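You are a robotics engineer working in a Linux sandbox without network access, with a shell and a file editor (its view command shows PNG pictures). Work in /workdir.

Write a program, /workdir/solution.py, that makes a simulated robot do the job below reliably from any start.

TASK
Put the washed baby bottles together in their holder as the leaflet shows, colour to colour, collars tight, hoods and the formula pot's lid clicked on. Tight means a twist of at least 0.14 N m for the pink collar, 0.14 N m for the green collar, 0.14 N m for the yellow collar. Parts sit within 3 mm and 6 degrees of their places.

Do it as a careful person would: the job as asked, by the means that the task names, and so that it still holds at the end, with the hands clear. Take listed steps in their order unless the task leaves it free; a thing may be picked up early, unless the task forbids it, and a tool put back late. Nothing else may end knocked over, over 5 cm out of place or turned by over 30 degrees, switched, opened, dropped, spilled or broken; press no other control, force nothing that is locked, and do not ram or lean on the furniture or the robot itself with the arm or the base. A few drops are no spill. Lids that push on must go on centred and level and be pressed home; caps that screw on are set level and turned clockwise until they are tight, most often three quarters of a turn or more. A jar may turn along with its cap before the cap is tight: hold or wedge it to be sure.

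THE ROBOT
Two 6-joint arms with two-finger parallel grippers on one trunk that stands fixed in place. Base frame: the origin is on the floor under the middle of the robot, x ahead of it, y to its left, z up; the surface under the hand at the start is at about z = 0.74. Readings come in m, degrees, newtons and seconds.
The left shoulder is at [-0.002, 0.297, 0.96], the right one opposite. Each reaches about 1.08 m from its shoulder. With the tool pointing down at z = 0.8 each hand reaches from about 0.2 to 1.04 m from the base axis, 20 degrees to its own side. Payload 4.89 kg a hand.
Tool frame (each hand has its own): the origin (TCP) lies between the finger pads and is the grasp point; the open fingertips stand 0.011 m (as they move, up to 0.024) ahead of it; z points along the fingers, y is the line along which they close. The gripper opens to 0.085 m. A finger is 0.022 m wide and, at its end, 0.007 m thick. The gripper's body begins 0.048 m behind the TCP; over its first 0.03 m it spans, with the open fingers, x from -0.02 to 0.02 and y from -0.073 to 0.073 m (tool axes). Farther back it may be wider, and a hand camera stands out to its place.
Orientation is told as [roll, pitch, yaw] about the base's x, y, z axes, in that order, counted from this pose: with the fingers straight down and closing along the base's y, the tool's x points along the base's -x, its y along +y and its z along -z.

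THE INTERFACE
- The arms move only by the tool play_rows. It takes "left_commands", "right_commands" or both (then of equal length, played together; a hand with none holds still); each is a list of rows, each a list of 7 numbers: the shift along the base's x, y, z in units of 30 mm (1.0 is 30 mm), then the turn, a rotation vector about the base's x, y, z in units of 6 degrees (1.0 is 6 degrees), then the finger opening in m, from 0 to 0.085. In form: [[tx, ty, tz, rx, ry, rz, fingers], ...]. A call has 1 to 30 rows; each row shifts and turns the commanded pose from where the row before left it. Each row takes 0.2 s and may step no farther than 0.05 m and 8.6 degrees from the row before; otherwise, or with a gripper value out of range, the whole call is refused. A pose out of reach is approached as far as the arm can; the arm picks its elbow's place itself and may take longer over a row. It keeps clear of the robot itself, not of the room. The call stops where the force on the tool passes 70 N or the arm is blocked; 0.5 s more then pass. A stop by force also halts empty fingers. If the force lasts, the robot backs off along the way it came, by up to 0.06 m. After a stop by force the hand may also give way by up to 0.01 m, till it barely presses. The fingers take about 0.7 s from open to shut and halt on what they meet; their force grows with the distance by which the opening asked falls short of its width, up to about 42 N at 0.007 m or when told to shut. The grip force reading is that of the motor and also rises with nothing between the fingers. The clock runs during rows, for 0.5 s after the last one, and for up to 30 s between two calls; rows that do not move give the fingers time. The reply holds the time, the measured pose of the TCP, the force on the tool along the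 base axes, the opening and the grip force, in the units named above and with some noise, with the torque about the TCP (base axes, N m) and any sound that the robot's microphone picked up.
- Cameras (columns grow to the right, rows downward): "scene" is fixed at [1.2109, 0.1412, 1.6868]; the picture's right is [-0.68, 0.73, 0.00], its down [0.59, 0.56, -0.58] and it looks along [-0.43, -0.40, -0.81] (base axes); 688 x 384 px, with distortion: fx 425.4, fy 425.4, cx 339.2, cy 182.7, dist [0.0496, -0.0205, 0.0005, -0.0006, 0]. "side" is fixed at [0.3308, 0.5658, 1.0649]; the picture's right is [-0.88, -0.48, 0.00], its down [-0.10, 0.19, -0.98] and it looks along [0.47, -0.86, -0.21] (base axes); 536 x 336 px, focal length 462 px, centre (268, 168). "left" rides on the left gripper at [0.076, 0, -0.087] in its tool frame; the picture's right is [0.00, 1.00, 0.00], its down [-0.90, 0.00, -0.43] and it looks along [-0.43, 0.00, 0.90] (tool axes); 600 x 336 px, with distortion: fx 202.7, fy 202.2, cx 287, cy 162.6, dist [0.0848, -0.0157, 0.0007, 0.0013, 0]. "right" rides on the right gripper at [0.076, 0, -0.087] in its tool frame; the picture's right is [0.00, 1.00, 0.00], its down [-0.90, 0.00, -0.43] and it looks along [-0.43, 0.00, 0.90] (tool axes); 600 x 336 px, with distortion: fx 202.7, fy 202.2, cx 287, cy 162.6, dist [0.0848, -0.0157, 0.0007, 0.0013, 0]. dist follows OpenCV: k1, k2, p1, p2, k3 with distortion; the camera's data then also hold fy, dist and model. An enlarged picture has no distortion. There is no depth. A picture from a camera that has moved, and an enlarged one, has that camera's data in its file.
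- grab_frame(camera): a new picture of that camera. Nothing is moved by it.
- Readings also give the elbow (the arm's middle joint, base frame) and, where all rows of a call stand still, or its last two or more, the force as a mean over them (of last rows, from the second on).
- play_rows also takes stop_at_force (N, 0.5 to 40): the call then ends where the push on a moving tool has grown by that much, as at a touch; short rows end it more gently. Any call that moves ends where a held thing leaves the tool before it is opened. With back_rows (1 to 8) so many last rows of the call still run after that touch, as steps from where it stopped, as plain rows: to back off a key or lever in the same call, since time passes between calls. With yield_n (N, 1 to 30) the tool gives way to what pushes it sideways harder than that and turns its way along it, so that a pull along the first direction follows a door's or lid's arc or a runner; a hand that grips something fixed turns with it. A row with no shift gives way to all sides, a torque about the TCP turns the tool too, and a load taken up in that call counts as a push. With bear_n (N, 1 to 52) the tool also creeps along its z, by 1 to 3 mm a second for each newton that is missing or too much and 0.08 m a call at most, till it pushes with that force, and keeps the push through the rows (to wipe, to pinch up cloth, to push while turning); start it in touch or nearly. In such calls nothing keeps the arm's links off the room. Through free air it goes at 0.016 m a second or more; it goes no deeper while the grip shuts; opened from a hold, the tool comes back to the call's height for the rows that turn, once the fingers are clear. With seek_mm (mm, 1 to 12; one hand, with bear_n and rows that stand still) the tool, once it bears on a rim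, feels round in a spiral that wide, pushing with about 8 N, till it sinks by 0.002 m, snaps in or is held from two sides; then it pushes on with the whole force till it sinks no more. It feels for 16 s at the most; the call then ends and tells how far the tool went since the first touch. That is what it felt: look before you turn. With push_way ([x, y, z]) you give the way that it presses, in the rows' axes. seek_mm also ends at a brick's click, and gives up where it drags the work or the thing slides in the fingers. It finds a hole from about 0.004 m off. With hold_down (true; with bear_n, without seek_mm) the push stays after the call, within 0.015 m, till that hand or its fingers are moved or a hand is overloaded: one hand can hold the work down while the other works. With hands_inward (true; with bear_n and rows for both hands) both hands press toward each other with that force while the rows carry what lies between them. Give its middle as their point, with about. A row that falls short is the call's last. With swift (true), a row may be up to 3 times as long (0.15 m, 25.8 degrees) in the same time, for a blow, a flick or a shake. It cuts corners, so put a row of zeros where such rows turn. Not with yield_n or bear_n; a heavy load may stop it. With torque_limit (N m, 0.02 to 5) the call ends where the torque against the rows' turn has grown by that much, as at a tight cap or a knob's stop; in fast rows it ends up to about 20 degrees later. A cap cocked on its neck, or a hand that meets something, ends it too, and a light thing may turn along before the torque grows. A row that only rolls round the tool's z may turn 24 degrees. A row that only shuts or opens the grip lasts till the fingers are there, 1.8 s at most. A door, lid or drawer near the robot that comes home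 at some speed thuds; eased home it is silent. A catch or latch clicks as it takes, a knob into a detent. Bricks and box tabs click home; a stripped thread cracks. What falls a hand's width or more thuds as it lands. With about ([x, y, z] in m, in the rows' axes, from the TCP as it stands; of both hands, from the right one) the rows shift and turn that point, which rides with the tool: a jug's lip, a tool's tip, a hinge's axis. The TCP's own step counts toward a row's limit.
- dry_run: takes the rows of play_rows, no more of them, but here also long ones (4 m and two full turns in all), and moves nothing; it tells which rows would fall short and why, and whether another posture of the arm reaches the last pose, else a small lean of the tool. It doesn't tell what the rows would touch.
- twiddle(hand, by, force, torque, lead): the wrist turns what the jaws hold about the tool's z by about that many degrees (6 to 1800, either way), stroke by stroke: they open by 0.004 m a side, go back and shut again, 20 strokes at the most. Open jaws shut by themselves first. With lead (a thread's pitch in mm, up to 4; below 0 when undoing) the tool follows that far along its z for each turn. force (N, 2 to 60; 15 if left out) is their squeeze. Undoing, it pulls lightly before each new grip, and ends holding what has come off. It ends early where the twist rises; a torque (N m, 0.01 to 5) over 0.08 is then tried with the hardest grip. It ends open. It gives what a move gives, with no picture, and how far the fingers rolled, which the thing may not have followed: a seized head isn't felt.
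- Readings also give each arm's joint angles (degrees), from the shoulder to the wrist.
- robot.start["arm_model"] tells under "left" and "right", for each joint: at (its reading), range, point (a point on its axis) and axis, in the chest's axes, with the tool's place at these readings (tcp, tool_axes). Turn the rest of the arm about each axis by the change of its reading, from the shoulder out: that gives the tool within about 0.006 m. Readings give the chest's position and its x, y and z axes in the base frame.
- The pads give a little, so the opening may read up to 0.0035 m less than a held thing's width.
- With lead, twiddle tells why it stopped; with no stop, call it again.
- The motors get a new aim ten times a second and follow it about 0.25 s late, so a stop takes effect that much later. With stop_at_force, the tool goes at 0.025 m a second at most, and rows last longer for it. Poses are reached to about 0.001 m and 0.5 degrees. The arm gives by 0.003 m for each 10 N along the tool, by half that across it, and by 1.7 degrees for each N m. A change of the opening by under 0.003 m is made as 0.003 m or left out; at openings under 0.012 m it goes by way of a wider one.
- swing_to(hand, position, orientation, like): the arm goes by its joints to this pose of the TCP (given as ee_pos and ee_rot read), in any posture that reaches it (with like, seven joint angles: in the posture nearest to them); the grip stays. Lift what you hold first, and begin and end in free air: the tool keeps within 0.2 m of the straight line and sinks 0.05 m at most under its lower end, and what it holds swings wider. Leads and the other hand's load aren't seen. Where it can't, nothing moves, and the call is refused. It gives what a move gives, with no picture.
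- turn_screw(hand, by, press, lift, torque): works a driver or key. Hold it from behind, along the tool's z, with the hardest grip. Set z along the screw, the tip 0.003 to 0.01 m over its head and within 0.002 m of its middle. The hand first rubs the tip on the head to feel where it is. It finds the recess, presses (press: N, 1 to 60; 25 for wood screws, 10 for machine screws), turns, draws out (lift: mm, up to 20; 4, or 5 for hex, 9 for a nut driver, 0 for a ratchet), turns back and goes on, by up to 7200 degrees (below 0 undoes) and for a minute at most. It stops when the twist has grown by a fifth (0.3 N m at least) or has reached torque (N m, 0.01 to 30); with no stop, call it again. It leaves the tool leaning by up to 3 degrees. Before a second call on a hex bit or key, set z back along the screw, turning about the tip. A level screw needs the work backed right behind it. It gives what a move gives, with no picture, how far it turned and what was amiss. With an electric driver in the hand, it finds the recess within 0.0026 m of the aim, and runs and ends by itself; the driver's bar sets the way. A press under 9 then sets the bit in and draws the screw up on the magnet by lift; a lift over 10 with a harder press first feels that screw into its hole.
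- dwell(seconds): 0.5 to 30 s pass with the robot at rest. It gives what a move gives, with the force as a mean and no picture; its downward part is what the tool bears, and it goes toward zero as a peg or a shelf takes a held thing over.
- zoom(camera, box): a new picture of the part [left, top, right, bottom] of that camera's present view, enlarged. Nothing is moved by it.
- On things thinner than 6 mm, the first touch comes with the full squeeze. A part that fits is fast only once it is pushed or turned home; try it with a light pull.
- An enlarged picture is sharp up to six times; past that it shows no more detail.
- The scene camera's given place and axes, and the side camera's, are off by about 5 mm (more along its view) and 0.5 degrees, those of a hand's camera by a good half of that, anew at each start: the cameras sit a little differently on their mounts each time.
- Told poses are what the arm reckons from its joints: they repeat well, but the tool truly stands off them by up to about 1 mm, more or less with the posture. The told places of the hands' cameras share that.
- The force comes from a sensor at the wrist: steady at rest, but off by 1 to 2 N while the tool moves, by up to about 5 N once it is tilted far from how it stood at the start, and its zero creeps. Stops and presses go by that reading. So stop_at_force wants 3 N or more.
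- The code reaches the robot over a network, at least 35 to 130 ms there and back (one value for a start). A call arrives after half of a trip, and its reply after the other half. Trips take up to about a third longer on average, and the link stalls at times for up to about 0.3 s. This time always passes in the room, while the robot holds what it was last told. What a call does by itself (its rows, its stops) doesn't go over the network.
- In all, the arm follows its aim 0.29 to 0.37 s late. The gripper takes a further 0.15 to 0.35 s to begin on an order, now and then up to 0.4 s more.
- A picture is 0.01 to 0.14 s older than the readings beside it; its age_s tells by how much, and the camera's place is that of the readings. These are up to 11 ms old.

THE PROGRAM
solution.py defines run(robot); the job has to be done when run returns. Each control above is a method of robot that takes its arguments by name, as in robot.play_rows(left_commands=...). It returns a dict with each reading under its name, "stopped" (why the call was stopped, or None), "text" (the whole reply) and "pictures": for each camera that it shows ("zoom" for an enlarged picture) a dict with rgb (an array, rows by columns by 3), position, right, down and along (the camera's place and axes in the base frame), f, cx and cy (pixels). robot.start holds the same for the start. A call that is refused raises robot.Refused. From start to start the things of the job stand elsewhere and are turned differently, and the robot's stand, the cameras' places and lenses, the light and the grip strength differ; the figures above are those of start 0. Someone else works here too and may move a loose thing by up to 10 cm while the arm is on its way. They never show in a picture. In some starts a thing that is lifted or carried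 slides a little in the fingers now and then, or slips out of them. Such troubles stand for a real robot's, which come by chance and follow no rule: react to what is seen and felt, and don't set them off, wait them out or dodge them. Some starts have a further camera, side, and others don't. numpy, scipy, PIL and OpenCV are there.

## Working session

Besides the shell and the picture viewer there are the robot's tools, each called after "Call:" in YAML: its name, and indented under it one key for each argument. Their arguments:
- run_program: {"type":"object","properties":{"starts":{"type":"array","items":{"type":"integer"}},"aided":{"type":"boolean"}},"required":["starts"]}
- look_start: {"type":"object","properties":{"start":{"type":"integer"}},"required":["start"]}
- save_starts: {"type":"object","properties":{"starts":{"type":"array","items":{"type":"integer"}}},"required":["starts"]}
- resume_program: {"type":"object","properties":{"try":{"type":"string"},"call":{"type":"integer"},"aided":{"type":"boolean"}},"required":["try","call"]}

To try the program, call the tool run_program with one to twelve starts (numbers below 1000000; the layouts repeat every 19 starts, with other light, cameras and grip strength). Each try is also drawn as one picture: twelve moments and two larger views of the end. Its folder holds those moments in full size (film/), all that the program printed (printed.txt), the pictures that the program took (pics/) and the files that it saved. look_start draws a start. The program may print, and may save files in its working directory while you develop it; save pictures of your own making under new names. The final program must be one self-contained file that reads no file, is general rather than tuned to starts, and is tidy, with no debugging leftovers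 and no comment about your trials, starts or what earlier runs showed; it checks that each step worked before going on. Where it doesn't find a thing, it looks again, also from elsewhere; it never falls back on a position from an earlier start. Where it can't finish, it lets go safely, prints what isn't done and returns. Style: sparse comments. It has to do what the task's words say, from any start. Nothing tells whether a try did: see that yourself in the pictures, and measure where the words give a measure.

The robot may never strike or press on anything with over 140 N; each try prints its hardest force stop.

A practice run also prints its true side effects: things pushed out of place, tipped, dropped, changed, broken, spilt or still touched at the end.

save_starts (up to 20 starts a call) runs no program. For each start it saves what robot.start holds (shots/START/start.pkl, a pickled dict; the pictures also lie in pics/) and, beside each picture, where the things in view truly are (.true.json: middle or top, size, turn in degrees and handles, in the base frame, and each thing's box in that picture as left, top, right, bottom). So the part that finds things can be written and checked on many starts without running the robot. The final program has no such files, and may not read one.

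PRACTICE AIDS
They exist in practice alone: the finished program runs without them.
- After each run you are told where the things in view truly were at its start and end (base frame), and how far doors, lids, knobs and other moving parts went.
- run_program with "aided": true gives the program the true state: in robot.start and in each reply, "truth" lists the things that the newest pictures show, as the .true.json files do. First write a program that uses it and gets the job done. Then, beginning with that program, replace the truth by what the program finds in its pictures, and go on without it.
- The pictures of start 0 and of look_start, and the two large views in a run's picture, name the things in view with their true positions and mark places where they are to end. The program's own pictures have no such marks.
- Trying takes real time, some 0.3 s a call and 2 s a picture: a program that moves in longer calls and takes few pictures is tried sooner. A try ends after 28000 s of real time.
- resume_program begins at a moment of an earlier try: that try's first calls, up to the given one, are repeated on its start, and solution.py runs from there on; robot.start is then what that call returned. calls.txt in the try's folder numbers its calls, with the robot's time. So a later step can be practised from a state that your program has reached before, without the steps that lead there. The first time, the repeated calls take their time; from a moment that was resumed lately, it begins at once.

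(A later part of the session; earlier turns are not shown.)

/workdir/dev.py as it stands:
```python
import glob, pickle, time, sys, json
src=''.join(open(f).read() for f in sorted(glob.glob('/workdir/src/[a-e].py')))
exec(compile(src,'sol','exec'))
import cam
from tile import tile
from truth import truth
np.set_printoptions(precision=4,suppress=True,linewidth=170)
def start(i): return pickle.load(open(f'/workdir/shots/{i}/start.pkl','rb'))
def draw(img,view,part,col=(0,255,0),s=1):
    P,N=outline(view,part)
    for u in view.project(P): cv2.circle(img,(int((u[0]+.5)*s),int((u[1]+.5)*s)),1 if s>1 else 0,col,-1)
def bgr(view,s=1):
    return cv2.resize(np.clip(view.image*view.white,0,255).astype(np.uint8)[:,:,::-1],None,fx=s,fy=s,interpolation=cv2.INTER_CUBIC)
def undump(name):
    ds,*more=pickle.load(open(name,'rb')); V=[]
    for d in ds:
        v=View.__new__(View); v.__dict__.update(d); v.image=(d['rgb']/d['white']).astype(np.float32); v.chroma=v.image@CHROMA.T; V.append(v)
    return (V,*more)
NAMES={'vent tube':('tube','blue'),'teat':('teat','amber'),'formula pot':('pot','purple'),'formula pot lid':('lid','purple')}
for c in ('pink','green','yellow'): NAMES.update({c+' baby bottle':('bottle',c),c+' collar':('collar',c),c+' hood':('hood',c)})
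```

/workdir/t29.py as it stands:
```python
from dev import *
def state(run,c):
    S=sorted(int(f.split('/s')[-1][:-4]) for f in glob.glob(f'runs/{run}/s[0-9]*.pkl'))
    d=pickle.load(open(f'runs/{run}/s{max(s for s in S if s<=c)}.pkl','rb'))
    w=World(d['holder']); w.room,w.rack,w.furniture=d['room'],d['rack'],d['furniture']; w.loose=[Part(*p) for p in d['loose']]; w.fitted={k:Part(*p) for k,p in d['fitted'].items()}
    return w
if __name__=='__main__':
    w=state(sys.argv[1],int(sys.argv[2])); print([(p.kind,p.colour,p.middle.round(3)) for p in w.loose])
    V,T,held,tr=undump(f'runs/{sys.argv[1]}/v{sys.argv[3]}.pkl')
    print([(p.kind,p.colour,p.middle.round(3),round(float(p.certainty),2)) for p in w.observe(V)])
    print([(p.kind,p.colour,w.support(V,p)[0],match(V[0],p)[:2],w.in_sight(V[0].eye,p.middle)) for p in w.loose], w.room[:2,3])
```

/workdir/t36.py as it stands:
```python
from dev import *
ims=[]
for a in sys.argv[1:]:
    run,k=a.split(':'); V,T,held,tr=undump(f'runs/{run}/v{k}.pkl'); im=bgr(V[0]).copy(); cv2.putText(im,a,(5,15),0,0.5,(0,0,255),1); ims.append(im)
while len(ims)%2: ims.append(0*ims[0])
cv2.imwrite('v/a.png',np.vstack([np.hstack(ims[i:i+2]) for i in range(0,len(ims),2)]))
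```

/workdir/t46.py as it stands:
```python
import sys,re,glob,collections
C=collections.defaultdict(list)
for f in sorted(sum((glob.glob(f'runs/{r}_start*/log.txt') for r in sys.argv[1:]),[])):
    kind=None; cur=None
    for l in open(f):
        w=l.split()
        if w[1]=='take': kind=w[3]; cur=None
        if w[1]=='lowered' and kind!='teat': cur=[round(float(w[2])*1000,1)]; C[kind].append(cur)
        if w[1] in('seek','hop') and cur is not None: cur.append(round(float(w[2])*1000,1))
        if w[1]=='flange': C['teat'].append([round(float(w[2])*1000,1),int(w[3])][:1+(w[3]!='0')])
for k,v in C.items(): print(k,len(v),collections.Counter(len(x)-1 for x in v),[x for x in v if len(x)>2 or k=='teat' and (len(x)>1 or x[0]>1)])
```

Call:
run_program:
  starts: [7,10,3,0,20,23,24,25,28,32,33,35]
  aided: true

```text
start 7: the program ran to its end; ended at 1626 s after 887 calls; force stops 0; side effects: none; picture: runs/033_start7/film.png
truly, at the start (base frame, m): pink baby bottle middle [0.636, -0.482, 0.795], turned -94.0 degrees; vent tube middle [1.078, 0.076, 0.751], turned 179.0 degrees; teat middle [0.628, -0.04, 0.759], turned 126.0 degrees; green baby bottle middle [0.882, 0.162, 0.795], turned -20.0 degrees; vent tube middle [0.925, 0.065, 0.751], turned 152.0 degrees; teat middle [0.697, -0.023, 0.759], turned 38.0 degrees; yellow baby bottle middle [0.795, -0.082, 0.795], turned -43.0 degrees; vent tube middle [0.824, 0.079, 0.751], turned -24.0 degrees; teat middle [0.936, -0.357, 0.759], turned 88.0 degrees; formula pot middle [0.672, -0.297, 0.771], turned 24.0 degrees; pink collar middle [0.631, 0.122, 0.75], turned -122.0 degrees; pink hood middle [1.008, -0.208, 0.763], turned 70.0 degrees; green collar middle [0.853, -0.389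, 0.75], turned 102.0 degrees; green hood middle [1.002, -0.061, 0.763], turned -120.0 degrees; yellow collar middle [0.763, -0.491, 0.75], turned 71.0 degrees; yellow hood middle [0.714, 0.181, 0.763], turned 142.0 degrees
truly, at the end (base frame, m): pink baby bottle middle [0.904, -0.04, 0.801], turned 111.0 degrees; vent tube middle [0.903, -0.201, 0.822], turned 163.0 degrees; teat middle [0.903, -0.041, 0.878], turned -92.0 degrees; green baby bottle middle [0.903, -0.12, 0.801], turned -55.0 degrees; vent tube middle [0.903, -0.119, 0.822], turned 147.0 degrees; teat middle [0.774, -0.159, 0.75], turned 79.0 degrees; yellow baby bottle middle [0.903, -0.2, 0.801], turned -50.0 degrees; vent tube middle [0.903, -0.041, 0.822], turned -158.0 degrees; teat middle [0.903, -0.119, 0.878], turned 111.0 degrees; formula pot middle [0.903, -0.28, 0.777], turned 28.0 degrees; pink collar middle [0.904, -0.04, 0.855], turned -166.0 degrees; pink hood middle [0.904, -0.04, 0.88], turned 77.0 degrees; green collar middle [0.903, -0.12, 0.855], turned 2.0 degrees; green hood middle [0.903, -0.12, 0.88], turned -129.0 degrees; yellow collar middle [0.763, -0.491, 0.75], turned 71.0 degrees; yellow hood middle [0.714, 0.181, 0.763], turned 142.0 degrees
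At the pink well: the part slipped out of the fingers.
At the green well: the part slipped out of the fingers.
At the yellow well: the part is not where it was.
At the yellow well: the part is not where it was.
At the yellow well: the part is not where it was.
At the yellow well: the part is not where it was.
At the yellow well: the part is not where it was.
At the yellow well: the part is not where it was.
At the yellow well: the part is not where it was.
At the yellow well: the part is not where it was.
At the yellow well: the part is not where it was.
At the pink well: the fingers did not close on the part.
At the pink well: the part is not where it was.
Not done: teat in the yellow well, collar in the yellow well, hood in the yellow well.

start 10: the program ran to its end; ended at 1076 s after 564 calls; force stops 0; side effects: none; picture: runs/033_start10/film.png
truly, at the start (base frame, m): pink baby bottle middle [0.527, -0.159, 0.795], turned 54.0 degrees; vent tube middle [0.692, -0.042, 0.751], turned 174.0 degrees; teat middle [0.634, 0.0, 0.759], turned -68.0 degrees; green baby bottle middle [0.777, -0.127, 0.795], turned -73.0 degrees; vent tube middle [0.538, 0.126, 0.76], turned 5.0 degrees; teat middle [0.783, -0.262, 0.759], turned -178.0 degrees; yellow baby bottle middle [0.558, -0.037, 0.795], turned -121.0 degrees; vent tube middle [0.75, 0.105, 0.751], turned -129.0 degrees; teat middle [0.478, -0.539, 0.759], turned 159.0 degrees; formula pot middle [0.636, -0.475, 0.771], turned -107.0 degrees; pink collar middle [0.54, -0.256, 0.75], turned -135.0 degrees; pink hood middle [0.6, -0.591, 0.763], turned 12.0 degrees; green collar middle [0.51, -0.377, 0.75], turned 12.0 degrees; green hood middle [0.788, -0.382, 0.763], turned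 96.0 degrees; yellow collar middle [0.674, -0.558, 0.75], turned 153.0 degrees; yellow hood middle [0.411, -0.069, 0.763], turned 3.0 degrees
truly, at the end (base frame, m): pink baby bottle middle [0.657, -0.134, 0.801], turned -50.0 degrees; teat middle [0.656, -0.214, 0.878], turned 165.0 degrees; green baby bottle middle [0.656, -0.214, 0.801], turned -168.0 degrees; teat middle [0.655, -0.294, 0.878], turned 60.0 degrees; yellow baby bottle middle [0.655, -0.294, 0.801], turned 98.0 degrees; vent tube middle [0.656, -0.214, 0.822], turned -11.0 degrees; teat middle [0.657, -0.135, 0.878], turned 95.0 degrees; formula pot middle [0.655, -0.374, 0.777], turned -105.0 degrees; pink collar middle [0.657, -0.134, 0.855], turned -41.0 degrees; pink hood middle [0.657, -0.134, 0.88], turned 57.0 degrees; green collar middle [0.656, -0.214, 0.855], turned 67.0 degrees; green hood middle [0.656, -0.214, 0.88], turned 118.0 degrees; yellow collar middle [0.655, -0.294, 0.855], turned -84.0 degrees; yellow hood middle [0.655, -0.294, 0.88], turned -20.0 degrees; formula pot lid middle [0.655, -0.374, 0.806], turned -102.0 degrees
The bottles and the pot are put together.

start 3: the program ran to its end; ended at 1240 s after 630 calls; force stops 0; side effects: none; picture: runs/033_start3/film.png
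truly, at the start (base frame, m): pink baby bottle middle [0.747, -0.424, 0.795], turned -162.0 degrees; vent tube middle [0.681, 0.171, 0.759], turned -54.0 degrees; teat middle [0.637, -0.123, 0.759], turned -98.0 degrees; green baby bottle middle [0.709, 0.059, 0.795], turned -38.0 degrees; vent tube middle [0.908, 0.077, 0.751], turned 0.0 degrees; teat middle [0.851, -0.153, 0.759], turned -92.0 degrees; yellow baby bottle middle [0.463, 0.069, 0.795], turned 14.0 degrees; vent tube middle [0.508, -0.138, 0.751], turned 53.0 degrees; teat middle [0.643, -0.5, 0.759], turned 164.0 degrees; formula pot middle [0.722, -0.541, 0.771], turned 15.0 degrees; pink collar middle [0.859, -0.218, 0.75], turned -97.0 degrees; pink hood middle [0.848, -0.441, 0.763], turned 39.0 degrees; green collar middle [0.532, -0.43, 0.75], turned -1.0 degrees; green hood middle [0.659, -0.272, 0.763], turned -72.0 degrees; yellow collar middle [0.602, -0.352, 0.75], turned 122.0 degrees; yellow hood middle [0.554, 0.049, 0.763], turned 59.0 degrees
truly, at the end (base frame, m): pink baby bottle middle [0.756, -0.084, 0.801], turned 96.0 degrees; vent tube middle [0.756, -0.164, 0.822], turned 91.0 degrees; teat middle [0.757, -0.083, 0.878], turned 121.0 degrees; green baby bottle middle [0.756, -0.164, 0.801], turned 173.0 degrees; vent tube middle [0.756, -0.244, 0.822], turned 107.0 degrees; teat middle [0.756, -0.163, 0.878], turned 147.0 degrees; yellow baby bottle middle [0.756, -0.244, 0.801], turned -140.0 degrees; vent tube middle [0.757, -0.083, 0.822], turned -63.0 degrees; formula pot middle [0.755, -0.324, 0.777], turned 28.0 degrees; pink collar middle [0.756, -0.084, 0.855], turned -60.0 degrees; pink hood middle [0.756, -0.084, 0.88], turned 65.0 degrees; green collar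 middle [0.756, -0.164, 0.855], turned -158.0 degrees; green hood middle [0.756, -0.164, 0.88], turned -94.0 degrees; yellow collar middle [0.756, -0.244, 0.855], turned -151.0 degrees; yellow hood middle [0.756, -0.244, 0.88], turned 31.0 degrees; formula pot lid middle [0.755, -0.324, 0.806], turned -32.0 degrees
At the green well: the part is not where it was.
The bottles and the pot are put together.

start 0: the program ran to its end; ended at 1131 s after 608 calls; force stops 0; side effects: none; picture: runs/033_start0/film.png
truly, at the start (base frame, m): pink baby bottle middle [0.821, -0.471, 0.795], turned 53.0 degrees; vent tube middle [0.738, 0.057, 0.751], turned -42.0 degrees; teat middle [0.703, -0.391, 0.759], turned 116.0 degrees; green baby bottle middle [0.824, -0.006, 0.795], turned 106.0 degrees; vent tube middle [0.909, -0.208, 0.751], turned -29.0 degrees; teat middle [0.639, -0.422, 0.759], turned 172.0 degrees; yellow baby bottle middle [0.995, 0.02, 0.795], turned 24.0 degrees; vent tube middle [0.705, -0.231, 0.751], turned -100.0 degrees; teat middle [0.608, -0.511, 0.759], turned -98.0 degrees; formula pot middle [0.732, -0.569, 0.771], turned 77.0 degrees; pink collar middle [0.595, -0.114, 0.75], turned -67.0 degrees; pink hood middle [0.574, -0.425, 0.763], turned -14.0 degrees; green collar middle [0.833, -0.574, 0.75], turned -80.0 degrees; green hood middle [0.583, -0.216, 0.763], turned 56.0 degrees; yellow collar middle [0.902, -0.399, 0.75], turned 63.0 degrees; yellow hood middle [0.681, -0.125, 0.763], turned -5.0 degrees
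truly, at the end (base frame, m): pink baby bottle middle [0.806, -0.133, 0.801], turned -38.0 degrees; vent tube middle [0.806, -0.133, 0.822], turned -111.0 degrees; teat middle [0.805, -0.214, 0.878], turned 12.0 degrees; green baby bottle middle [0.806, -0.214, 0.801], turned 19.0 degrees; vent tube middle [0.805, -0.294, 0.822], turned 124.0 degrees; teat middle [0.805, -0.294, 0.878], turned 85.0 degrees; yellow baby bottle middle [0.806, -0.294, 0.801], turned -100.0 degrees; vent tube middle [0.805, -0.214, 0.822], turned 86.0 degrees; teat middle [0.806, -0.133, 0.878], turned -173.0 degrees; formula pot middle [0.805, -0.374, 0.777], turned -52.0 degrees; pink collar middle [0.806, -0.133, 0.855], turned 97.0 degrees; pink hood middle [0.806, -0.133, 0.88], turned 14.0 degrees; green collar middle [0.806, -0.214, 0.855], turned 26.0 degrees; green hood middle [0.806, -0.214, 0.88], turned 47.0 degrees; yellow collar middle [0.806, -0.294, 0.855], turned 127.0 degrees; yellow hood middle [0.806, -0.294, 0.88], turned -20.0 degrees
The bottles and the pot are put together.

start 20: the program ran to its end; ended at 1150 s after 629 calls; force stops 0; side effects: none; picture: runs/033_start20/film.png
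truly, at the start (base frame, m): pink baby bottle middle [0.691, -0.685, 0.795], turned -106.0 degrees; vent tube middle [0.834, -0.021, 0.751], turned -14.0 degrees; teat middle [0.505, -0.269, 0.759], turned -38.0 degrees; green baby bottle middle [0.591, -0.061, 0.795], turned -114.0 degrees; vent tube middle [0.787, 0.044, 0.751], turned -149.0 degrees; teat middle [0.556, -0.472, 0.759], turned 174.0 degrees; yellow baby bottle middle [0.572, -0.302, 0.795], turned 95.0 degrees; vent tube middle [0.782, -0.163, 0.751], turned -44.0 degrees; teat middle [0.53, -0.579, 0.759], turned -161.0 degrees; formula pot middle [0.491, -0.648, 0.771], turned 20.0 degrees; pink collar middle [0.383, -0.076, 0.75], turned 61.0 degrees; pink hood middle [0.782, -0.362, 0.763], turned 69.0 degrees; green collar middle [0.673, -0.585, 0.75], turned -102.0 degrees; green hood middle [0.487, -0.416, 0.763], turned -58.0 degrees; yellow collar middle [0.746, -0.492, 0.75], turned -72.0 degrees; yellow hood middle [0.596, 0.053, 0.763], turned 39.0 degrees
truly, at the end (base frame, m): pink baby bottle middle [0.655, -0.184, 0.801], turned -166.0 degrees; vent tube middle [0.654, -0.264, 0.822], turned 165.0 degrees; teat middle [0.654, -0.264, 0.878], turned -133.0 degrees; green baby bottle middle [0.654, -0.264, 0.801], turned 125.0 degrees; vent tube middle [0.656, -0.185, 0.822], turned -21.0 degrees; teat middle [0.656, -0.185, 0.878], turned 88.0 degrees; yellow baby bottle middle [0.655, -0.344, 0.801], turned 7.0 degrees; vent tube middle [0.655, -0.345, 0.822], turned 128.0 degrees; teat middle [0.655, -0.345, 0.878], turned 132.0 degrees; formula pot middle [0.654, -0.424, 0.777], turned 128.0 degrees; pink collar middle [0.655, -0.184, 0.855], turned 103.0 degrees;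 pink hood middle [0.655, -0.184, 0.88], turned 81.0 degrees; green collar middle [0.654, -0.264, 0.855], turned -10.0 degrees; green hood middle [0.654, -0.264, 0.88], turned -44.0 degrees; yellow collar middle [0.655, -0.344, 0.855], turned 5.0 degrees; yellow hood middle [0.655, -0.344, 0.88], turned 5.0 degrees
At the purple well: the part slipped out of the fingers.
The bottles and the pot are put together.

start 23: the program ran to its end; ended at 1280 s after 686 calls; force stops 0; side effects: none; picture: runs/033_start23/film.png
truly, at the start (base frame, m): pink baby bottle middle [0.706, -0.232, 0.795], turned -171.0 degrees; vent tube middle [0.381, 0.253, 0.751], turned 57.0 degrees; teat middle [0.711, 0.222, 0.759], turned -133.0 degrees; green baby bottle middle [0.631, 0.066, 0.795], turned -26.0 degrees; vent tube middle [0.389, -0.089, 0.751], turned 100.0 degrees; teat middle [0.422, -0.227, 0.759], turned -15.0 degrees; yellow baby bottle middle [0.717, -0.11, 0.795], turned 99.0 degrees; vent tube middle [0.568, 0.212, 0.76], turned -16.0 degrees; teat middle [0.551, -0.517, 0.759], turned -83.0 degrees; formula pot middle [0.803, -0.444, 0.771], turned -165.0 degrees; pink collar middle [0.358, 0.077, 0.75], turned 150.0 degrees; pink hood middle [0.457, -0.447, 0.763], turned 53.0 degrees; green collar middle [0.647, -0.443, 0.75], turned -55.0 degrees; green hood middle [0.5, -0.214, 0.763], turned 156.0 degrees; yellow collar middle [0.549, 0.108, 0.75], turned 79.0 degrees; yellow hood middle [0.453, 0.114, 0.763], turned 58.0 degrees
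truly, at the end (base frame, m): pink baby bottle middle [0.607, -0.035, 0.801], turned 136.0 degrees; vent tube middle [0.606, -0.116, 0.822], turned -35.0 degrees; teat middle [0.606, -0.115, 0.878], turned 90.0 degrees; green baby bottle middle [0.606, -0.115, 0.801], turned -122.0 degrees; vent tube middle [0.608, -0.036, 0.822], turned 15.0 degrees; teat middle [0.607, -0.036, 0.878], turned -91.0 degrees; yellow baby bottle middle [0.606, -0.196, 0.801], turned -33.0 degrees; vent tube middle [0.607, -0.196, 0.822], turned -36.0 degrees; teat middle [0.606, -0.196, 0.878], turned -175.0 degrees; formula pot middle [0.605, -0.276, 0.777], turned 68.0 degrees; pink collar middle [0.607, -0.035, 0.855], turned -135.0 degrees; pink hood middle [0.607, -0.035, 0.88], turned 96.0 degrees; green collar middle [0.606, -0.115, 0.855], turned 33.0 degrees; green hood middle [0.606, -0.115, 0.88], turned -180.0 degrees; yellow collar middle [0.606, -0.196, 0.855], turned -99.0 degrees; yellow hood middle [0.606, -0.196, 0.88], turned 24.0 degrees
At the pink well: the part does not go into its place.
The bottles and the pot are put together.

start 24: the program ran to its end; ended at 1287 s after 690 calls; force stops 0; side effects: none; picture: runs/033_start24/film.png
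truly, at the start (base frame, m): pink baby bottle middle [0.756, -0.204, 0.795], turned 180.0 degrees; vent tube middle [0.514, 0.239, 0.751], turned -20.0 degrees; teat middle [0.535, -0.3, 0.759], turned -163.0 degrees; green baby bottle middle [0.561, 0.08, 0.795], turned -20.0 degrees; vent tube middle [0.586, 0.202, 0.751], turned -36.0 degrees; teat middle [0.384, -0.018, 0.759], turned 154.0 degrees; yellow baby bottle middle [0.756, -0.091, 0.795], turned -134.0 degrees; vent tube middle [0.531, -0.011, 0.751], turned 15.0 degrees; teat middle [0.543, -0.225, 0.759], turned -3.0 degrees; formula pot middle [0.725, -0.473, 0.771], turned -162.0 degrees; pink collar middle [0.429, 0.163, 0.75], turned 55.0 degrees; pink hood middle [0.622, -0.512, 0.763], turned -3.0 degrees; green collar middle [0.594, -0.409, 0.75], turned -123.0 degrees; green hood middle [0.442, -0.164, 0.763], turned 38.0 degrees; yellow collar middle [0.711, -0.366, 0.75], turned 103.0 degrees; yellow hood middle [0.672, 0.156, 0.763], turned 156.0 degrees
truly, at the end (base frame, m): pink baby bottle middle [0.659, -0.035, 0.801], turned 62.0 degrees; vent tube middle [0.657, -0.115, 0.822], turned -155.0 degrees; teat middle [0.657, -0.115, 0.878], turned 83.0 degrees; green baby bottle middle [0.657, -0.115, 0.801], turned -166.0 degrees; vent tube middle [0.659, -0.035, 0.822], turned -140.0 degrees; teat middle [0.658, -0.035, 0.878], turned 7.0 degrees; yellow baby bottle middle [0.656, -0.195, 0.801], turned 152.0 degrees; vent tube middle [0.656, -0.195, 0.822], turned 6.0 degrees; teat middle [0.656, -0.195, 0.878], turned -111.0 degrees; formula pot middle [0.655, -0.276, 0.777], turned -117.0 degrees; pink collar middle [0.659, -0.035, 0.855], turned -138.0 degrees; pink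 hood middle [0.659, -0.035, 0.88], turned 33.0 degrees; green collar middle [0.657, -0.115, 0.855], turned 162.0 degrees; green hood middle [0.657, -0.115, 0.88], turned 38.0 degrees; yellow collar middle [0.656, -0.195, 0.855], turned -115.0 degrees; yellow hood middle [0.656, -0.195, 0.88], turned 134.0 degrees
The bottles and the pot are put together.

start 25: the program ran to its end; ended at 1331 s after 676 calls; force stops 0; side effects: none; picture: runs/033_start25/film.png
truly, at the start (base frame, m): pink baby bottle middle [0.747, -0.288, 0.795], turned 14.0 degrees; vent tube middle [0.517, -0.104, 0.751], turned 127.0 degrees; teat middle [0.373, 0.106, 0.759], turned -17.0 degrees; green baby bottle middle [0.654, 0.05, 0.795], turned -112.0 degrees; vent tube middle [0.546, 0.019, 0.751], turned 141.0 degrees; teat middle [0.49, -0.33, 0.759], turned 65.0 degrees; yellow baby bottle middle [0.787, -0.092, 0.795], turned 116.0 degrees; vent tube middle [0.47, 0.052, 0.751], turned -4.0 degrees; teat middle [0.479, -0.403, 0.759], turned -41.0 degrees; formula pot middle [0.661, -0.57, 0.771], turned -155.0 degrees; pink collar middle [0.599, 0.132, 0.75], turned -22.0 degrees; pink hood middle [0.591, -0.438, 0.763], turned -174.0 degrees; green collar middle [0.75, -0.557, 0.75], turned 108.0 degrees; green hood middle [0.557, -0.194, 0.763], turned 131.0 degrees; yellow collar middle [0.758, -0.215, 0.75], turned -10.0 degrees; yellow hood middle [0.416, -0.07, 0.763], turned -52.0 degrees
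truly, at the end (base frame, m): pink baby bottle middle [0.654, -0.085, 0.801], turned -75.0 degrees; vent tube middle [0.654, -0.244, 0.822], turned 102.0 degrees; teat middle [0.654, -0.165, 0.878], turned -134.0 degrees; green baby bottle middle [0.654, -0.165, 0.801], turned 134.0 degrees; vent tube middle [0.654, -0.084, 0.822], turned -7.0 degrees; teat middle [0.654, -0.244, 0.878], turned -39.0 degrees; yellow baby bottle middle [0.653, -0.245, 0.801], turned -8.0 degrees; vent tube middle [0.654, -0.165, 0.822], turned -73.0 degrees; teat middle [0.655, -0.084, 0.878], turned -121.0 degrees; formula pot middle [0.651, -0.326, 0.777], turned -126.0 degrees; pink collar middle [0.654, -0.085, 0.855], turned 79.0 degrees; pink hood middle [0.654, -0.085, 0.88], turned -143.0 degrees; green collar middle [0.654, -0.165, 0.855], turned -102.0 degrees; green hood middle [0.654, -0.165, 0.88], turned 143.0 degrees; yellow collar middle [0.653, -0.244, 0.855], turned 23.0 degrees; yellow hood middle [0.653, -0.244, 0.88], turned -72.0 degrees
At the green well: the part does not go into its place.
The bottles and the pot are put together.

start 28: the program ran to its end; ended at 1130 s after 614 calls; force stops 0; side effects: none; picture: runs/033_start28/film.png
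truly, at the start (base frame, m): pink baby bottle middle [0.812, -0.505, 0.795], turned 60.0 degrees; vent tube middle [0.475, 0.001, 0.751], turned -156.0 degrees; teat middle [0.501, -0.158, 0.759], turned 99.0 degrees; green baby bottle middle [0.623, 0.175, 0.795], turned -14.0 degrees; vent tube middle [0.537, 0.087, 0.751], turned -1.0 degrees; teat middle [0.578, -0.071, 0.759], turned -166.0 degrees; yellow baby bottle middle [0.763, -0.135, 0.795], turned -122.0 degrees; vent tube middle [0.778, -0.046, 0.751], turned -81.0 degrees; teat middle [0.574, -0.416, 0.759], turned -113.0 degrees; formula pot middle [0.673, -0.374, 0.771], turned 105.0 degrees; pink collar middle [0.42, -0.121, 0.75], turned 107.0 degrees; pink hood middle [0.434, -0.467, 0.763], turned -47.0 degrees; green collar middle [0.504, -0.312, 0.75], turned 109.0 degrees; green hood middle [0.46, -0.222, 0.763], turned -104.0 degrees; yellow collar middle [0.562, -0.234, 0.75], turned 32.0 degrees; yellow hood middle [0.374, 0.154, 0.763], turned -57.0 degrees
truly, at the end (base frame, m): pink baby bottle middle [0.657, -0.036, 0.801], turned -7.0 degrees; vent tube middle [0.657, -0.036, 0.822], turned 48.0 degrees; teat middle [0.655, -0.196, 0.878], turned -24.0 degrees; green baby bottle middle [0.656, -0.117, 0.801], turned -150.0 degrees; vent tube middle [0.656, -0.117, 0.822], turned -113.0 degrees; teat middle [0.656, -0.116, 0.878], turned 69.0 degrees; yellow baby bottle middle [0.655, -0.196, 0.801], turned 118.0 degrees; vent tube middle [0.655, -0.196, 0.822], turned 131.0 degrees; teat middle [0.657, -0.036, 0.878], turned 168.0 degrees; formula pot middle [0.654, -0.278, 0.777], turned 117.0 degrees; pink collar middle [0.657, -0.036, 0.855], turned -27.0 degrees; pink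 hood middle [0.657, -0.036, 0.88], turned -2.0 degrees; green collar middle [0.656, -0.117, 0.855], turned -15.0 degrees; green hood middle [0.656, -0.117, 0.88], turned -96.0 degrees; yellow collar middle [0.655, -0.196, 0.855], turned 75.0 degrees; yellow hood middle [0.655, -0.196, 0.88], turned -96.0 degrees
At the pink well: the part is not where it was.
The bottles and the pot are put together.

start 32: the program ran to its end; ended at 1303 s after 708 calls; force stops 0; side effects: none; picture: runs/033_start32/film.png
truly, at the start (base frame, m): pink baby bottle middle [0.665, -0.226, 0.795], turned 89.0 degrees; vent tube middle [0.854, -0.132, 0.751], turned 51.0 degrees; teat middle [0.628, 0.083, 0.759], turned 164.0 degrees; green baby bottle middle [0.447, 0.122, 0.795], turned 100.0 degrees; vent tube middle [0.652, -0.024, 0.751], turned 173.0 degrees; teat middle [0.542, -0.487, 0.759], turned 151.0 degrees; yellow baby bottle middle [0.869, -0.236, 0.795], turned 175.0 degrees; vent tube middle [0.751, 0.161, 0.751], turned 34.0 degrees; teat middle [0.54, -0.42, 0.759], turned 67.0 degrees; formula pot middle [0.984, -0.464, 0.771], turned -109.0 degrees; pink collar middle [0.575, 0.157, 0.75], turned -172.0 degrees; pink hood middle [0.557, -0.227, 0.763], turned 104.0 degrees; green collar middle [0.705, -0.397, 0.75], turned 141.0 degrees; green hood middle [0.669, -0.107, 0.763], turned -158.0 degrees; yellow collar middle [0.862, -0.366, 0.75], turned 128.0 degrees; yellow hood middle [0.656, 0.215, 0.763], turned 0.0 degrees
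truly, at the end (base frame, m): pink baby bottle middle [0.756, -0.036, 0.801], turned 13.0 degrees; vent tube middle [0.756, -0.116, 0.822], turned 82.0 degrees; teat middle [0.756, -0.036, 0.878], turned 69.0 degrees; green baby bottle middle [0.756, -0.116, 0.801], turned -52.0 degrees; vent tube middle [0.756, -0.036, 0.822], turned 84.0 degrees; teat middle [0.755, -0.195, 0.878], turned 65.0 degrees; yellow baby bottle middle [0.755, -0.195, 0.801], turned 61.0 degrees; vent tube middle [0.755, -0.195, 0.822], turned -31.0 degrees; teat middle [0.756, -0.116, 0.878], turned -24.0 degrees; formula pot middle [0.754, -0.276, 0.777], turned -99.0 degrees; pink collar middle [0.756, -0.036, 0.855], turned 85.0 degrees; pink hood middle [0.756, -0.036, 0.88], turned 119.0 degrees; green collar middle [0.756, -0.116, 0.855], turned 53.0 degrees; green hood middle [0.756, -0.116, 0.88], turned -130.0 degrees; yellow collar middle [0.755, -0.195, 0.855], turned 171.0 degrees; yellow hood middle [0.755, -0.195, 0.88], turned -27.0 degrees
At the pink well: the part is not where it was.
At the yellow well: the part is not where it was.
At the yellow well: the part is not where it was.
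At the yellow well: the part is not where it was.
The bottles and the pot are put together.

start 33: the program ran to its end; ended at 1124 s after 595 calls; force stops 0; side effects: none; picture: runs/033_start33/film.png
truly, at the start (base frame, m): pink baby bottle middle [0.872, -0.54, 0.795], turned 37.0 degrees; vent tube middle [0.454, -0.138, 0.751], turned -148.0 degrees; teat middle [0.461, 0.101, 0.759], turned 121.0 degrees; green baby bottle middle [0.709, 0.06, 0.795], turned -70.0 degrees; vent tube middle [0.595, -0.1, 0.751], turned -97.0 degrees; teat middle [0.601, -0.263, 0.759], turned 147.0 degrees; yellow baby bottle middle [0.519, -0.232, 0.795], turned -149.0 degrees; vent tube middle [0.807, -0.14, 0.751], turned 80.0 degrees; teat middle [0.617, -0.642, 0.759], turned -48.0 degrees; formula pot middle [0.668, -0.532, 0.771], turned 113.0 degrees; pink collar middle [0.686, -0.035, 0.75], turned -147.0 degrees; pink hood middle [0.826, -0.255, 0.763], turned -47.0 degrees; green collar middle [0.426, -0.562, 0.75], turned 164.0 degrees; green hood middle [0.826, -0.354, 0.763], turned 61.0 degrees; yellow collar middle [0.511, -0.466, 0.75], turned 75.0 degrees; yellow hood middle [0.596, 0.046, 0.763], turned -15.0 degrees
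truly, at the end (base frame, m): pink baby bottle middle [0.708, -0.136, 0.801], turned -99.0 degrees; vent tube middle [0.708, -0.136, 0.822], turned -21.0 degrees; teat middle [0.708, -0.136, 0.878], turned -82.0 degrees; green baby bottle middle [0.706, -0.216, 0.801], turned 152.0 degrees; vent tube middle [0.706, -0.215, 0.822], turned 96.0 degrees; teat middle [0.706, -0.216, 0.878], turned 33.0 degrees; yellow baby bottle middle [0.706, -0.296, 0.801], turned 107.0 degrees; vent tube middle [0.706, -0.297, 0.822], turned 131.0 degrees; teat middle [0.706, -0.297, 0.878], turned -113.0 degrees; formula pot middle [0.707, -0.377, 0.777], turned -19.0 degrees; pink collar middle [0.708, -0.136, 0.855], turned 69.0 degrees; pink hood middle [0.708, -0.136, 0.88], turned -41.0 degrees; green collar middle [0.706, -0.216, 0.855], turned -111.0 degrees; green hood middle [0.706, -0.216, 0.88], turned 77.0 degrees; yellow collar middle [0.706, -0.296, 0.855], turned 161.0 degrees; yellow hood middle [0.706, -0.296, 0.88], turned -44.0 degrees
At the yellow well: the part is not where it was.
The bottles and the pot are put together.

start 35: the program ran to its end; ended at 1293 s after 663 calls; force stops 0; side effects: none; picture: runs/033_start35/film.png
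truly, at the start (base frame, m): pink baby bottle middle [0.718, -0.663, 0.795], turned 173.0 degrees; vent tube middle [0.817, -0.01, 0.751], turned -11.0 degrees; teat middle [0.437, 0.069, 0.759], turned 16.0 degrees; green baby bottle middle [0.581, 0.018, 0.795], turned 13.0 degrees; vent tube middle [0.536, -0.133, 0.751], turned -168.0 degrees; teat middle [0.736, -0.453, 0.759], turned 91.0 degrees; yellow baby bottle middle [0.616, -0.057, 0.795], turned 89.0 degrees; vent tube middle [0.763, -0.261, 0.751], turned 55.0 degrees; teat middle [0.467, -0.593, 0.759], turned 11.0 degrees; formula pot middle [0.765, -0.367, 0.771], turned 118.0 degrees; pink collar middle [0.547, -0.365, 0.75], turned 147.0 degrees; pink hood middle [0.713, -0.521, 0.763], turned -179.0 degrees; green collar middle [0.576, -0.544, 0.75], turned -170.0 degrees; green hood middle [0.504, -0.484, 0.763], turned -88.0 degrees; yellow collar middle [0.585, -0.665, 0.75], turned 147.0 degrees; yellow hood middle [0.483, -0.252, 0.763], turned -159.0 degrees
truly, at the end (base frame, m): pink baby bottle middle [0.656, -0.187, 0.801], turned 123.0 degrees; vent tube middle [0.653, -0.345, 0.822], turned 131.0 degrees; teat middle [0.655, -0.186, 0.878], turned -140.0 degrees; green baby bottle middle [0.655, -0.266, 0.801], turned -119.0 degrees; vent tube middle [0.655, -0.187, 0.822], turned 34.0 degrees; teat middle [0.653, -0.345, 0.878], turned -20.0 degrees; yellow baby bottle middle [0.653, -0.345, 0.801], turned -52.0 degrees; vent tube middle [0.655, -0.266, 0.822], turned 167.0 degrees; teat middle [0.655, -0.266, 0.878], turned -43.0 degrees; formula pot middle [0.653, -0.427, 0.777], turned 69.0 degrees; pink collar middle [0.656, -0.187, 0.855], turned 168.0 degrees; pink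 hood middle [0.656, -0.187, 0.88], turned -143.0 degrees; green collar middle [0.655, -0.266, 0.855], turned -92.0 degrees; green hood middle [0.655, -0.266, 0.88], turned -53.0 degrees; yellow collar middle [0.653, -0.345, 0.855], turned 65.0 degrees; yellow hood middle [0.653, -0.345, 0.88], turned -169.0 degrees
At the pink well: the part is not where it was.
At the purple well: there is no way to take the part.
The bottles and the pot are put together.
```

```bash
cd /workdir; cp -r src src_033; sed -i 's/if w\[1\]==.flange.:/if w[1]=="flange" and w[3].isdigit():/' t46.py; python t46.py 033; grep -v "stroke\|twists\|track\|confirm\|hole" runs/033_start7/log.txt | sed -n '/open 0.018/,$p' | cut -c1-175 | head -90
```

```text
bottle 36 Counter({0: 30, 1: 6}) []
tube 36 Counter({0: 36}) []
teat 47 Counter({0: 35, 1: 12}) [[5.0], [-1.2, 1], [6.8], [6.5, 1], [-0.3, 2], [7.2], [-1.1, 1], [6.6], [-1.0, 1], [6.9], [7.5, 1], [-1.4, 2], [6.5], [-1.5, 1], [7.3], [7.1, 1], [-1.1, 2], [5.2], [-1.6, 1], [5.5], [-1.7, 1]]
collar 35 Counter({0: 30, 1: 3, 2: 2}) [[16.2, 11.1, 10.7], [16.5, 8.4, 8.6]]
hood 37 Counter({0: 27, 1: 7, 10: 2, 9: 1}) [[11.8, 11.4, 5.2, 5.1, 5.2, 5.0, 5.2, 5.3, 5.1, 5.6, 6.0], [7.1, 6.8, 6.7, 7.8, 8.2, 6.8, 8.4, 7.1, 7.6, 8.5, 8.5], [7.0, 6.5, 7.2, 7.4, 8.5, 8.5, 8.7, 7.4, 7.3, 2.0]]
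pot 12 Counter({0: 7, 1: 5}) []
lid 12 Counter({0: 9, 1: 3}) []
224/v40 take left tube blue [1.08 0.077 0.751] 0.8522 err [0.2, 0.9, 0.5] tilt 81/80 open 0.018 slant 0 False 0.3491
229/v40   width 0.0032 21.3
232/v41   in hand 0.7568 0.4891 [-1.11 -7.24 4.45] prior err [4.9, 0.8, 5.6] tilt 81/70 fit err [3.8, -6.5, 10.0] tilt 80/70
234/v41   set down [0.700 -0.160 0.751] 0.004402
244/v43 take right tube blue [0.702 -0.155 0.751] 0.862 err [1.6, 0.2, 0.1] tilt 80/81 open 0.054 slant -55 True 
249/v43   width 0.0321 25.8
253/v44   in hand 0.5476 0.8886 [1.12 1.9 -5.83] prior err [-0.6, -0.6, -1.4] tilt 0/1 fit err [0.5, 1.3, -7.2] tilt 2/1
259/v44   lowered 0.002435 [0.000 -0.100 1.4]
266/v44   tap -0.0006364 tube
271/v46 take right teat amber [0.629 -0.040 0.759] 0.9327 err [0.8, 0.0, -0.0] tilt 0/0 open 0.053 slant -10 True 
276/v46   width 0.0224 6
279/v47   in hand 0.6842 0.8516 [1.43 -1.52 0.271] prior err [-0.3, 0.1, -1.5] tilt 0/2 fit err [1.1, -1.5, -1.2] tilt 1/2
283/v47   lowered 0.008441 0.0224
285/v47   flange -0.001654 0 [-0.300 0.200 0.000]
291/v49 take right teat amber [0.697 -0.024 0.759] 0.9281 err [0.4, -0.7, -0.0] tilt 0/0 open 0.053 slant -5 True 
296/v49   width 0.0224 6.1
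298/v49    ! stopped in row 9 (right hand): the held thing left the tool; the commanded pose is now the measured one heard: thud
298/v49 TROUBLE green ('teat',) the part slipped out of the fingers
307/v52 take right teat amber [0.936 -0.357 0.759] 0.9136 err [0.5, 0.4, -0.0] tilt 0/0 open 0.053 slant -5 True 
312/v52   width 0.0219 6.7
315/v53   in hand 0.6591 0.8658 [0.094 0.562 0.058] prior err [0.2, -0.0, -1.9] tilt 0/2 fit err [0.3, 0.5, -1.8] tilt 1/2
322/v53   lowered 0.007299 0.0224
324/v53   flange -0.001276 0 [-0.400 0.500 0.400]
329/v55 TROUBLE yellow ('teat',) the part is not where it was
337/v58 TROUBLE yellow ('teat',) the part is not where it was
345/v61 TROUBLE yellow ('teat',) the part is not where it was
353/v64 TROUBLE yellow ('teat',) the part is not where it was
361/v67 TROUBLE yellow ('teat',) the part is not where it was
369/v70 TROUBLE yellow ('teat',) the part is not where it was
377/v73 TROUBLE yellow ('teat',) the part is not where it was
385/v76 TROUBLE yellow ('teat',) the part is not where it was
393/v79 TROUBLE yellow ('teat',) the part is not where it was
402/v82 take right collar pink [0.632 0.123 0.750] 0.8228 err [0.7, 0.7, 0.0] tilt 0/0 open 0.068 slant 10 True 
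407/v82   width 0 20.4
407/v82 TROUBLE pink ('collar',) the fingers did not close on the part
415/v85 TROUBLE pink ('collar',) the part is not where it was
424/v88 take right collar pink [0.641 0.045 0.750] 0.86 err [0.1, 0.6, 0.0] tilt 0/0 open 0.068 slant 10 True 
428/v88   width 0.0481 26.3
431/v89   in hand 0.8228 0.9157 [-0.287 -0.608 -0.027] prior err [0.7, 1.1, -0.0] tilt 0/1 fit err [0.4, 0.5, -0.1] tilt 0/1
437/v89   lowered 0.01484 [0.400 -0.100 1]
624/v89   tap -0.0005129 collar
629/v91 take right collar green [0.854 -0.388 0.750] 0.8966 err [0.6, 1.1, -0.0] tilt 0/0 open 0.068 slant -5 True 
634/v91   width 0.0475 25.8
637/v92   in hand 0.9595 0.7378 [0.355 -0.264 -0.387] prior err [0.6, -0.0, 1.1] tilt 0/1 fit err [1.0, -0.3, 0.7] tilt 0/1
640/v92   lowered 0.009995 [-0.200 -0.800 -0.600]
784/v92   tap -0.0009482 collar
789/v94 take right hood pink [1.01 -0.208 0.763] 0.9354 err [0.8, -0.0, 0.0] tilt 0/0 open 0.068 slant 15 True 
794/v94   width 0.0481 25.7
797/v95   in hand 0.7474 0.8783 [-0.793 -0.760 1.18] prior err [0.2, 0.4, -1.0] tilt 0/0 fit err [-0.6, -0.4, 0.2] tilt 0/0
803/v95   lowered 0.00632 [0.000 -0.200 -0.300]
805/v95   pressed 0.00152 12 
806/v95   pressed 0.00122 18 
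807/v95    ! None heard: snap
807/v95   pressed 0.0001205 23 heard: snap
810/v95   short of aim [-0.667 -0.060 -7.97]
814/v96 take right hood green [0.581 -0.160 0.763] 0.8635 err [0.7, 1.1, 0.0] tilt 0/0 open 0.068 slant 5 True 
819/v96   width 0.0473 25.5
822/v97   in hand 0.5699 0.8779 [-0.230 -0.389 0.665] prior err [1.0, 1.2, -1.0] tilt 0/1 fit err [0.8, 0.8, -0.4] tilt 0/1
825/v97   lowered 0.001345 [-0.200 0.400 1.2]
826/v97   pressed 0.0008453 12 
827/v97    ! None heard: snap
827/v97   pressed 4.532e-05 18 heard: snap
833/v98 take right pot purple [0.673 -0.297 0.771] 0.8258 err [0.8, 0.2, -0.0] tilt 0/0 open 0.07 slant 0 True 
838/v98   width 0.0489 26.1
841/v99   in hand 0.6897 0.9405 [0.044 -0.008 0.137] prior err [0.3, 0.9, 0.2] tilt 0/0 fit err [0.3, 0.9, 0.3] tilt 0/0
847/v99   lowered 0.0002446 [-0.100 0.300 1.5]
852/v100 take right lid purple [1.1 -0.443 0.747] 0.9346 T? open 0.074 slant 40 False 
857/v100   width 0.0556 25.6
860/v101   in hand 0.8878 0.9493 [0.190 0.064 -0.351] prior T? fit T?
862/v101   set down [0.580 -0.160 0.746] 0.0004082
867/v102 take right lid purple [0.581 -0.160 0.747] 0.9506 T? open 0.074 slant 0 True 
872/v102   width 0.0551 25.8
875/v103   in hand 0.7176 0.9921 [-0.142 0.402 1.39] prior T? fit T?
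881/v103   lowered 0.006365 [0.400 0.100 0.000]
883/v103    ! None heard: snap
883/v103   pressed -0.0006345 12 heard: snap
```

```bash
cd /workdir && for s in 3 23 25 28 32 33 35; do echo == $s; grep -v "stroke\|twists\|track\|confirm\|hole" runs/033_start$s/log.txt | grep -B$([ $s = 23 -o $s = 25 ] && echo 13 || echo 1) -A1 TROUBLE | cut -c1-160; done
```

```text
== 3
216/v35   flange -0.0008088 0 [-0.400 -0.100 2.7]
221/v37 TROUBLE green ('teat',) the part is not where it was
232/v41 take right teat amber [0.864 -0.085 0.759] 0.9021 err [0.3, 1.5, 0.0] tilt 0/0 open 0.053 slant 0 True 
== 23
508/v45   width 0.0473 38
511/v46   in hand 0.4444 0.9382 [0.453 -0.512 6.17] prior err [2.2, -1.1, -2.1] tilt 0/0 fit err [2.6, -1.6, 4.0] tilt 0/0
517/v46   lowered 0.01184 [0.200 0.200 1.2]
519/v46   hop 0.01144 [12 -9.9] [0.500 -0.800 7.5]
523/v46   hop 0.005241 [5.15 -2.54] [0.200 0.700 8]
527/v46   hop 0.005141 [-4.83 -3.85] [0.200 0.400 8]
531/v46   hop 0.005241 [-4.33 2.07] [0.700 0.800 7.9]
535/v46   hop 0.005041 [-0.987 3.83] [0.800 0.700 7.8]
539/v46   hop 0.005241 [-2.84 -4.32] [1.3 0.200 7.9]
543/v46   hop 0.005341 [-1.48 -6.89] [1.9 0.700 6.2]
547/v46   hop 0.005141 [-9.73 -11.5] [2 0.300 7.7]
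550/v46   seek 0.005641 [0.302 0.751] 
551/v46   seek 0.006041 [2.7 -3.25] 
552/v46 TROUBLE pink ('hood',) the part does not go into its place
555/v47   in hand 0.9157 0.9363 [-1.05 0.708 -2.04] prior err [1.7, -1.5, 4.3] tilt 0/0 fit err [0.6, -0.8, 2.3] tilt 0/0
== 25
515/v49   width 0.0477 32.1
518/v50   in hand 0.7674 0.9154 [-0.527 -0.598 4.72] prior err [-0.9, -0.3, -3.5] tilt 0/0 fit err [-1.4, -0.9, 1.2] tilt 0/0
524/v50   lowered 0.007072 [-0.100 -1.4 0.500]
526/v50   hop 0.006772 [19.5 15.8] [-0.300 -1.9 5.2]
530/v50   hop 0.006672 [17 7.53] [-1.7 -1.6 5.6]
534/v50   hop 0.007772 [-27.5 9.57] [-0.200 -1.8 6.2]
538/v50   hop 0.008172 [-7.47 -11.6] [-0.700 -0.500 6.1]
542/v50   hop 0.006772 [32.2 26.8] [-0.500 -2.7 5.5]
546/v50   hop 0.008372 [33.3 21.3] [-1.5 -1.9 5.7]
550/v50   hop 0.007072 [4.05 -4.54] [-1.3 -1.3 5.7]
554/v50   hop 0.007572 [11.1 36] [-1.8 -2.4 5.2]
557/v50   seek 0.008472 [1.26 1.12] 
558/v50   seek 0.008472 [-1.64 -1.88] 
559/v50 TROUBLE green ('hood',) the part does not go into its place
562/v51   in hand 0.9419 0.9791 [-0.123 -0.112 0.621] prior err [-1.3, -1.4, 0.8] tilt 0/1 fit err [-1.4, -1.5, 1.4] tilt 0/1
== 28
186/v28   tap 0.0001636 tube
190/v30 TROUBLE pink ('teat',) the part is not where it was
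199/v33 take right teat amber [0.574 -0.418 0.759] 0.932 err [0.4, -1.7, -0.0] tilt 0/0 open 0.053 slant 5 True 
== 32
473/v46   tap -0.000638 collar
477/v48 TROUBLE pink ('hood',) the part is not where it was
487/v51 take right hood pink [0.646 -0.246 0.763] 0.8999 err [-0.3, -0.6, 0.0] tilt 0/0 open 0.068 slant 0 True 
--
567/v55   short of aim [-0.788 -1.06 -6.2]
572/v57 TROUBLE yellow ('hood',) the part is not where it was
584/v62 TROUBLE yellow ('hood',) the part is not where it was
596/v67 TROUBLE yellow ('hood',) the part is not where it was
609/v72 take right hood yellow [0.656 0.213 0.763] 0.7514 err [0.3, -1.5, 0.0] tilt 0/0 open 0.068 slant 0 True 
== 33
220/v31   flange -0.002009 0 [1.1 0.600 1.5]
225/v33 TROUBLE yellow ('teat',) the part is not where it was
234/v36 take right teat amber [0.617 -0.643 0.759] 0.8604 err [0.4, -0.6, -0.0] tilt 0/0 open 0.053 slant 25 False 
== 35
525/v54   tap -0.000138 collar
529/v56 TROUBLE pink ('hood',) the part is not where it was
538/v59 take right hood pink [0.667 -0.589 0.763] 0.9216 err [1.4, -0.4, 0.0] tilt 0/0 open 0.068 slant 5 True 
--
627/v66   seek -0.001959 [-3.64 -2.7] 
630/v66 TROUBLE purple ('lid',) there is no way to take the part
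641/v70 take right lid purple [0.926 -0.579 0.747] 0.9322 T? open 0.074 slant -5 True 
```

```bash
cd /workdir && python t36.py 033_start7:55 033_start7:57 033_start33:33 033_start32:57 033_start28:30 033_start35:69; for a in "033_start7 329 55" "033_start33 225 33" "033_start32 572 57" "033_start28 190 30"; do python t29.py $a 2>&1 | sed 's/array//g; s/np.float64//g; s/np.//g' | cut -c1-900; done
```

```text
[('lid', 'purple', ([ 1.096, -0.443,  0.747])), ('collar', 'green', ([ 0.853, -0.389,  0.75 ])), ('collar', 'yellow', ([ 0.764, -0.49 ,  0.75 ])), ('hood', 'green', ([ 0.579, -0.159,  0.763])), ('pot', 'purple', ([ 0.671, -0.296,  0.771])), ('hood', 'pink', ([ 1.009, -0.208,  0.763])), ('teat', 'amber', ([0.718, 0.165, 0.75 ])), ('collar', 'pink', ([0.632, 0.122, 0.75 ]))]
[('collar', 'pink', ([0.632, 0.123, 0.75 ]), 0.86), ('hood', 'yellow', ([0.714, 0.181, 0.763]), 0.79)]
[('collar', 'pink', None, (float32(0.18765432), 0.014634146355092525), True_), ('hood', 'yellow', None, (0.0, 0.04308389872312546), True_), ('lid', 'purple', None, (0.0, 0.0), True_), ('collar', 'green', None, (0.0, 0.0), True_), ('collar', 'yellow', None, (0.0, 0.0), True_), ('hood', 'green', None, (0.0, 0.0), True_), ('pot', 'purple', None, (0.0, 0.0), True_), ('hood', 'pink', None, (3.234318546729701e-16, 6.503823785074244e-18), True_)] [ 0.9079 -0.1546]
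[('teat', 'amber', ([0.604, 0.017, 0.759])), ('collar', 'pink', ([ 0.683, -0.036,  0.75 ])), ('hood', 'yellow', ([0.593, 0.043, 0.763])), ('hood', 'pink', ([ 0.828, -0.257,  0.763])), ('hood', 'green', ([ 0.829, -0.356,  0.763])), ('collar', 'yellow', ([ 0.514, -0.468,  0.75 ])), ('lid', 'purple', ([ 0.754, -0.505,  0.747])), ('pot', 'purple', ([ 0.673, -0.535,  0.771])), ('collar', 'green', ([ 0.427, -0.565,  0.75 ]))]
[('hood', 'yellow', ([0.596, 0.044, 0.763]), 0.86), ('collar', 'pink', ([ 0.687, -0.035,  0.75 ]), 0.86)]
[('hood', 'yellow', None, (0.0, 0.03551912680268288), True_), ('collar', 'pink', None, (float32(-0.1888889), 0.05000000074505806), True_), ('hood', 'pink', None, (0.0, 0.0), True_), ('hood', 'green', None, (0.0, 0.0), True_), ('collar', 'yellow', None, (0.0, 0.0), True_), ('lid', 'purple', None, (0.0, 0.0), True_), ('pot', 'purple', None, (0.0, 0.0), True_), ('collar', 'green', None, (0.0, 0.0), True_)] [ 0.7079 -0.2564]
[('lid', 'purple', ([ 0.683, -0.495,  0.747])), ('pot', 'purple', ([ 0.983, -0.467,  0.771])), ('hood', 'yellow', ([0.657, 0.207, 0.763]))]
[('hood', 'yellow', ([0.655, 0.209, 0.763]), 0.56)]
[('hood', 'yellow', None, (0.0, 0.03403141349554062), True_), ('lid', 'purple', None, (0.0, 0.0), True_), ('pot', 'purple', None, (0.0, 0.0), True_)] [ 0.7567 -0.1557]
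[('teat', 'amber', ([ 0.5  , -0.159,  0.759])), ('collar', 'yellow', ([ 0.56 , -0.235,  0.75 ])), ('hood', 'green', ([ 0.458, -0.223,  0.763])), ('teat', 'amber', ([ 0.578, -0.073,  0.759])), ('collar', 'green', ([ 0.502, -0.312,  0.75 ])), ('hood', 'yellow', ([0.375, 0.153, 0.763])), ('collar', 'pink', ([ 0.419, -0.121,  0.75 ])), ('lid', 'purple', ([ 0.767, -0.377,  0.746])), ('teat', 'amber', ([ 0.572, -0.417,  0.759])), ('hood', 'pink', ([ 0.434, -0.469,  0.763])), ('pot', 'purple', ([ 0.676, -0.378,  0.771]))]
[('collar', 'pink', ([ 0.421, -0.123,  0.75 ]), 0.89), ('hood', 'green', ([ 0.459, -0.223,  0.763]), 0.89), ('collar', 'yellow', ([ 0.562, -0.235,  0.75 ]), 0.87), ('teat', 'amber', ([ 0.548, -0.143,  0.759]), 0.9)]
[('collar', 'pink', None, (0.0, 0.013404825702309608), True_), ('hood', 'green', None, (0.0, 0.0648648664355278), True_), ('collar', 'yellow', None, (0.0, 0.11585365980863571), True_), ('teat', 'amber', None, (0.0, 6.0858152589919e-17), True_), ('teat', 'amber', None, (0.0, 3.8278398268267095e-17), True_), ('collar', 'green', None, (0.0, 0.0), True_), ('hood', 'yellow', None, (0.0, 0.06457242369651794), True_), ('lid', 'purple', None, (0.0, 0.0), True_), ('teat', 'amber', None, (0.0, 0.0), True_), ('hood', 'pink', None, (0.0, 0.0), True_), ('pot', 'purple', None, (0.0, 0.0), True_)] [ 0.6573 -0.1564]
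```

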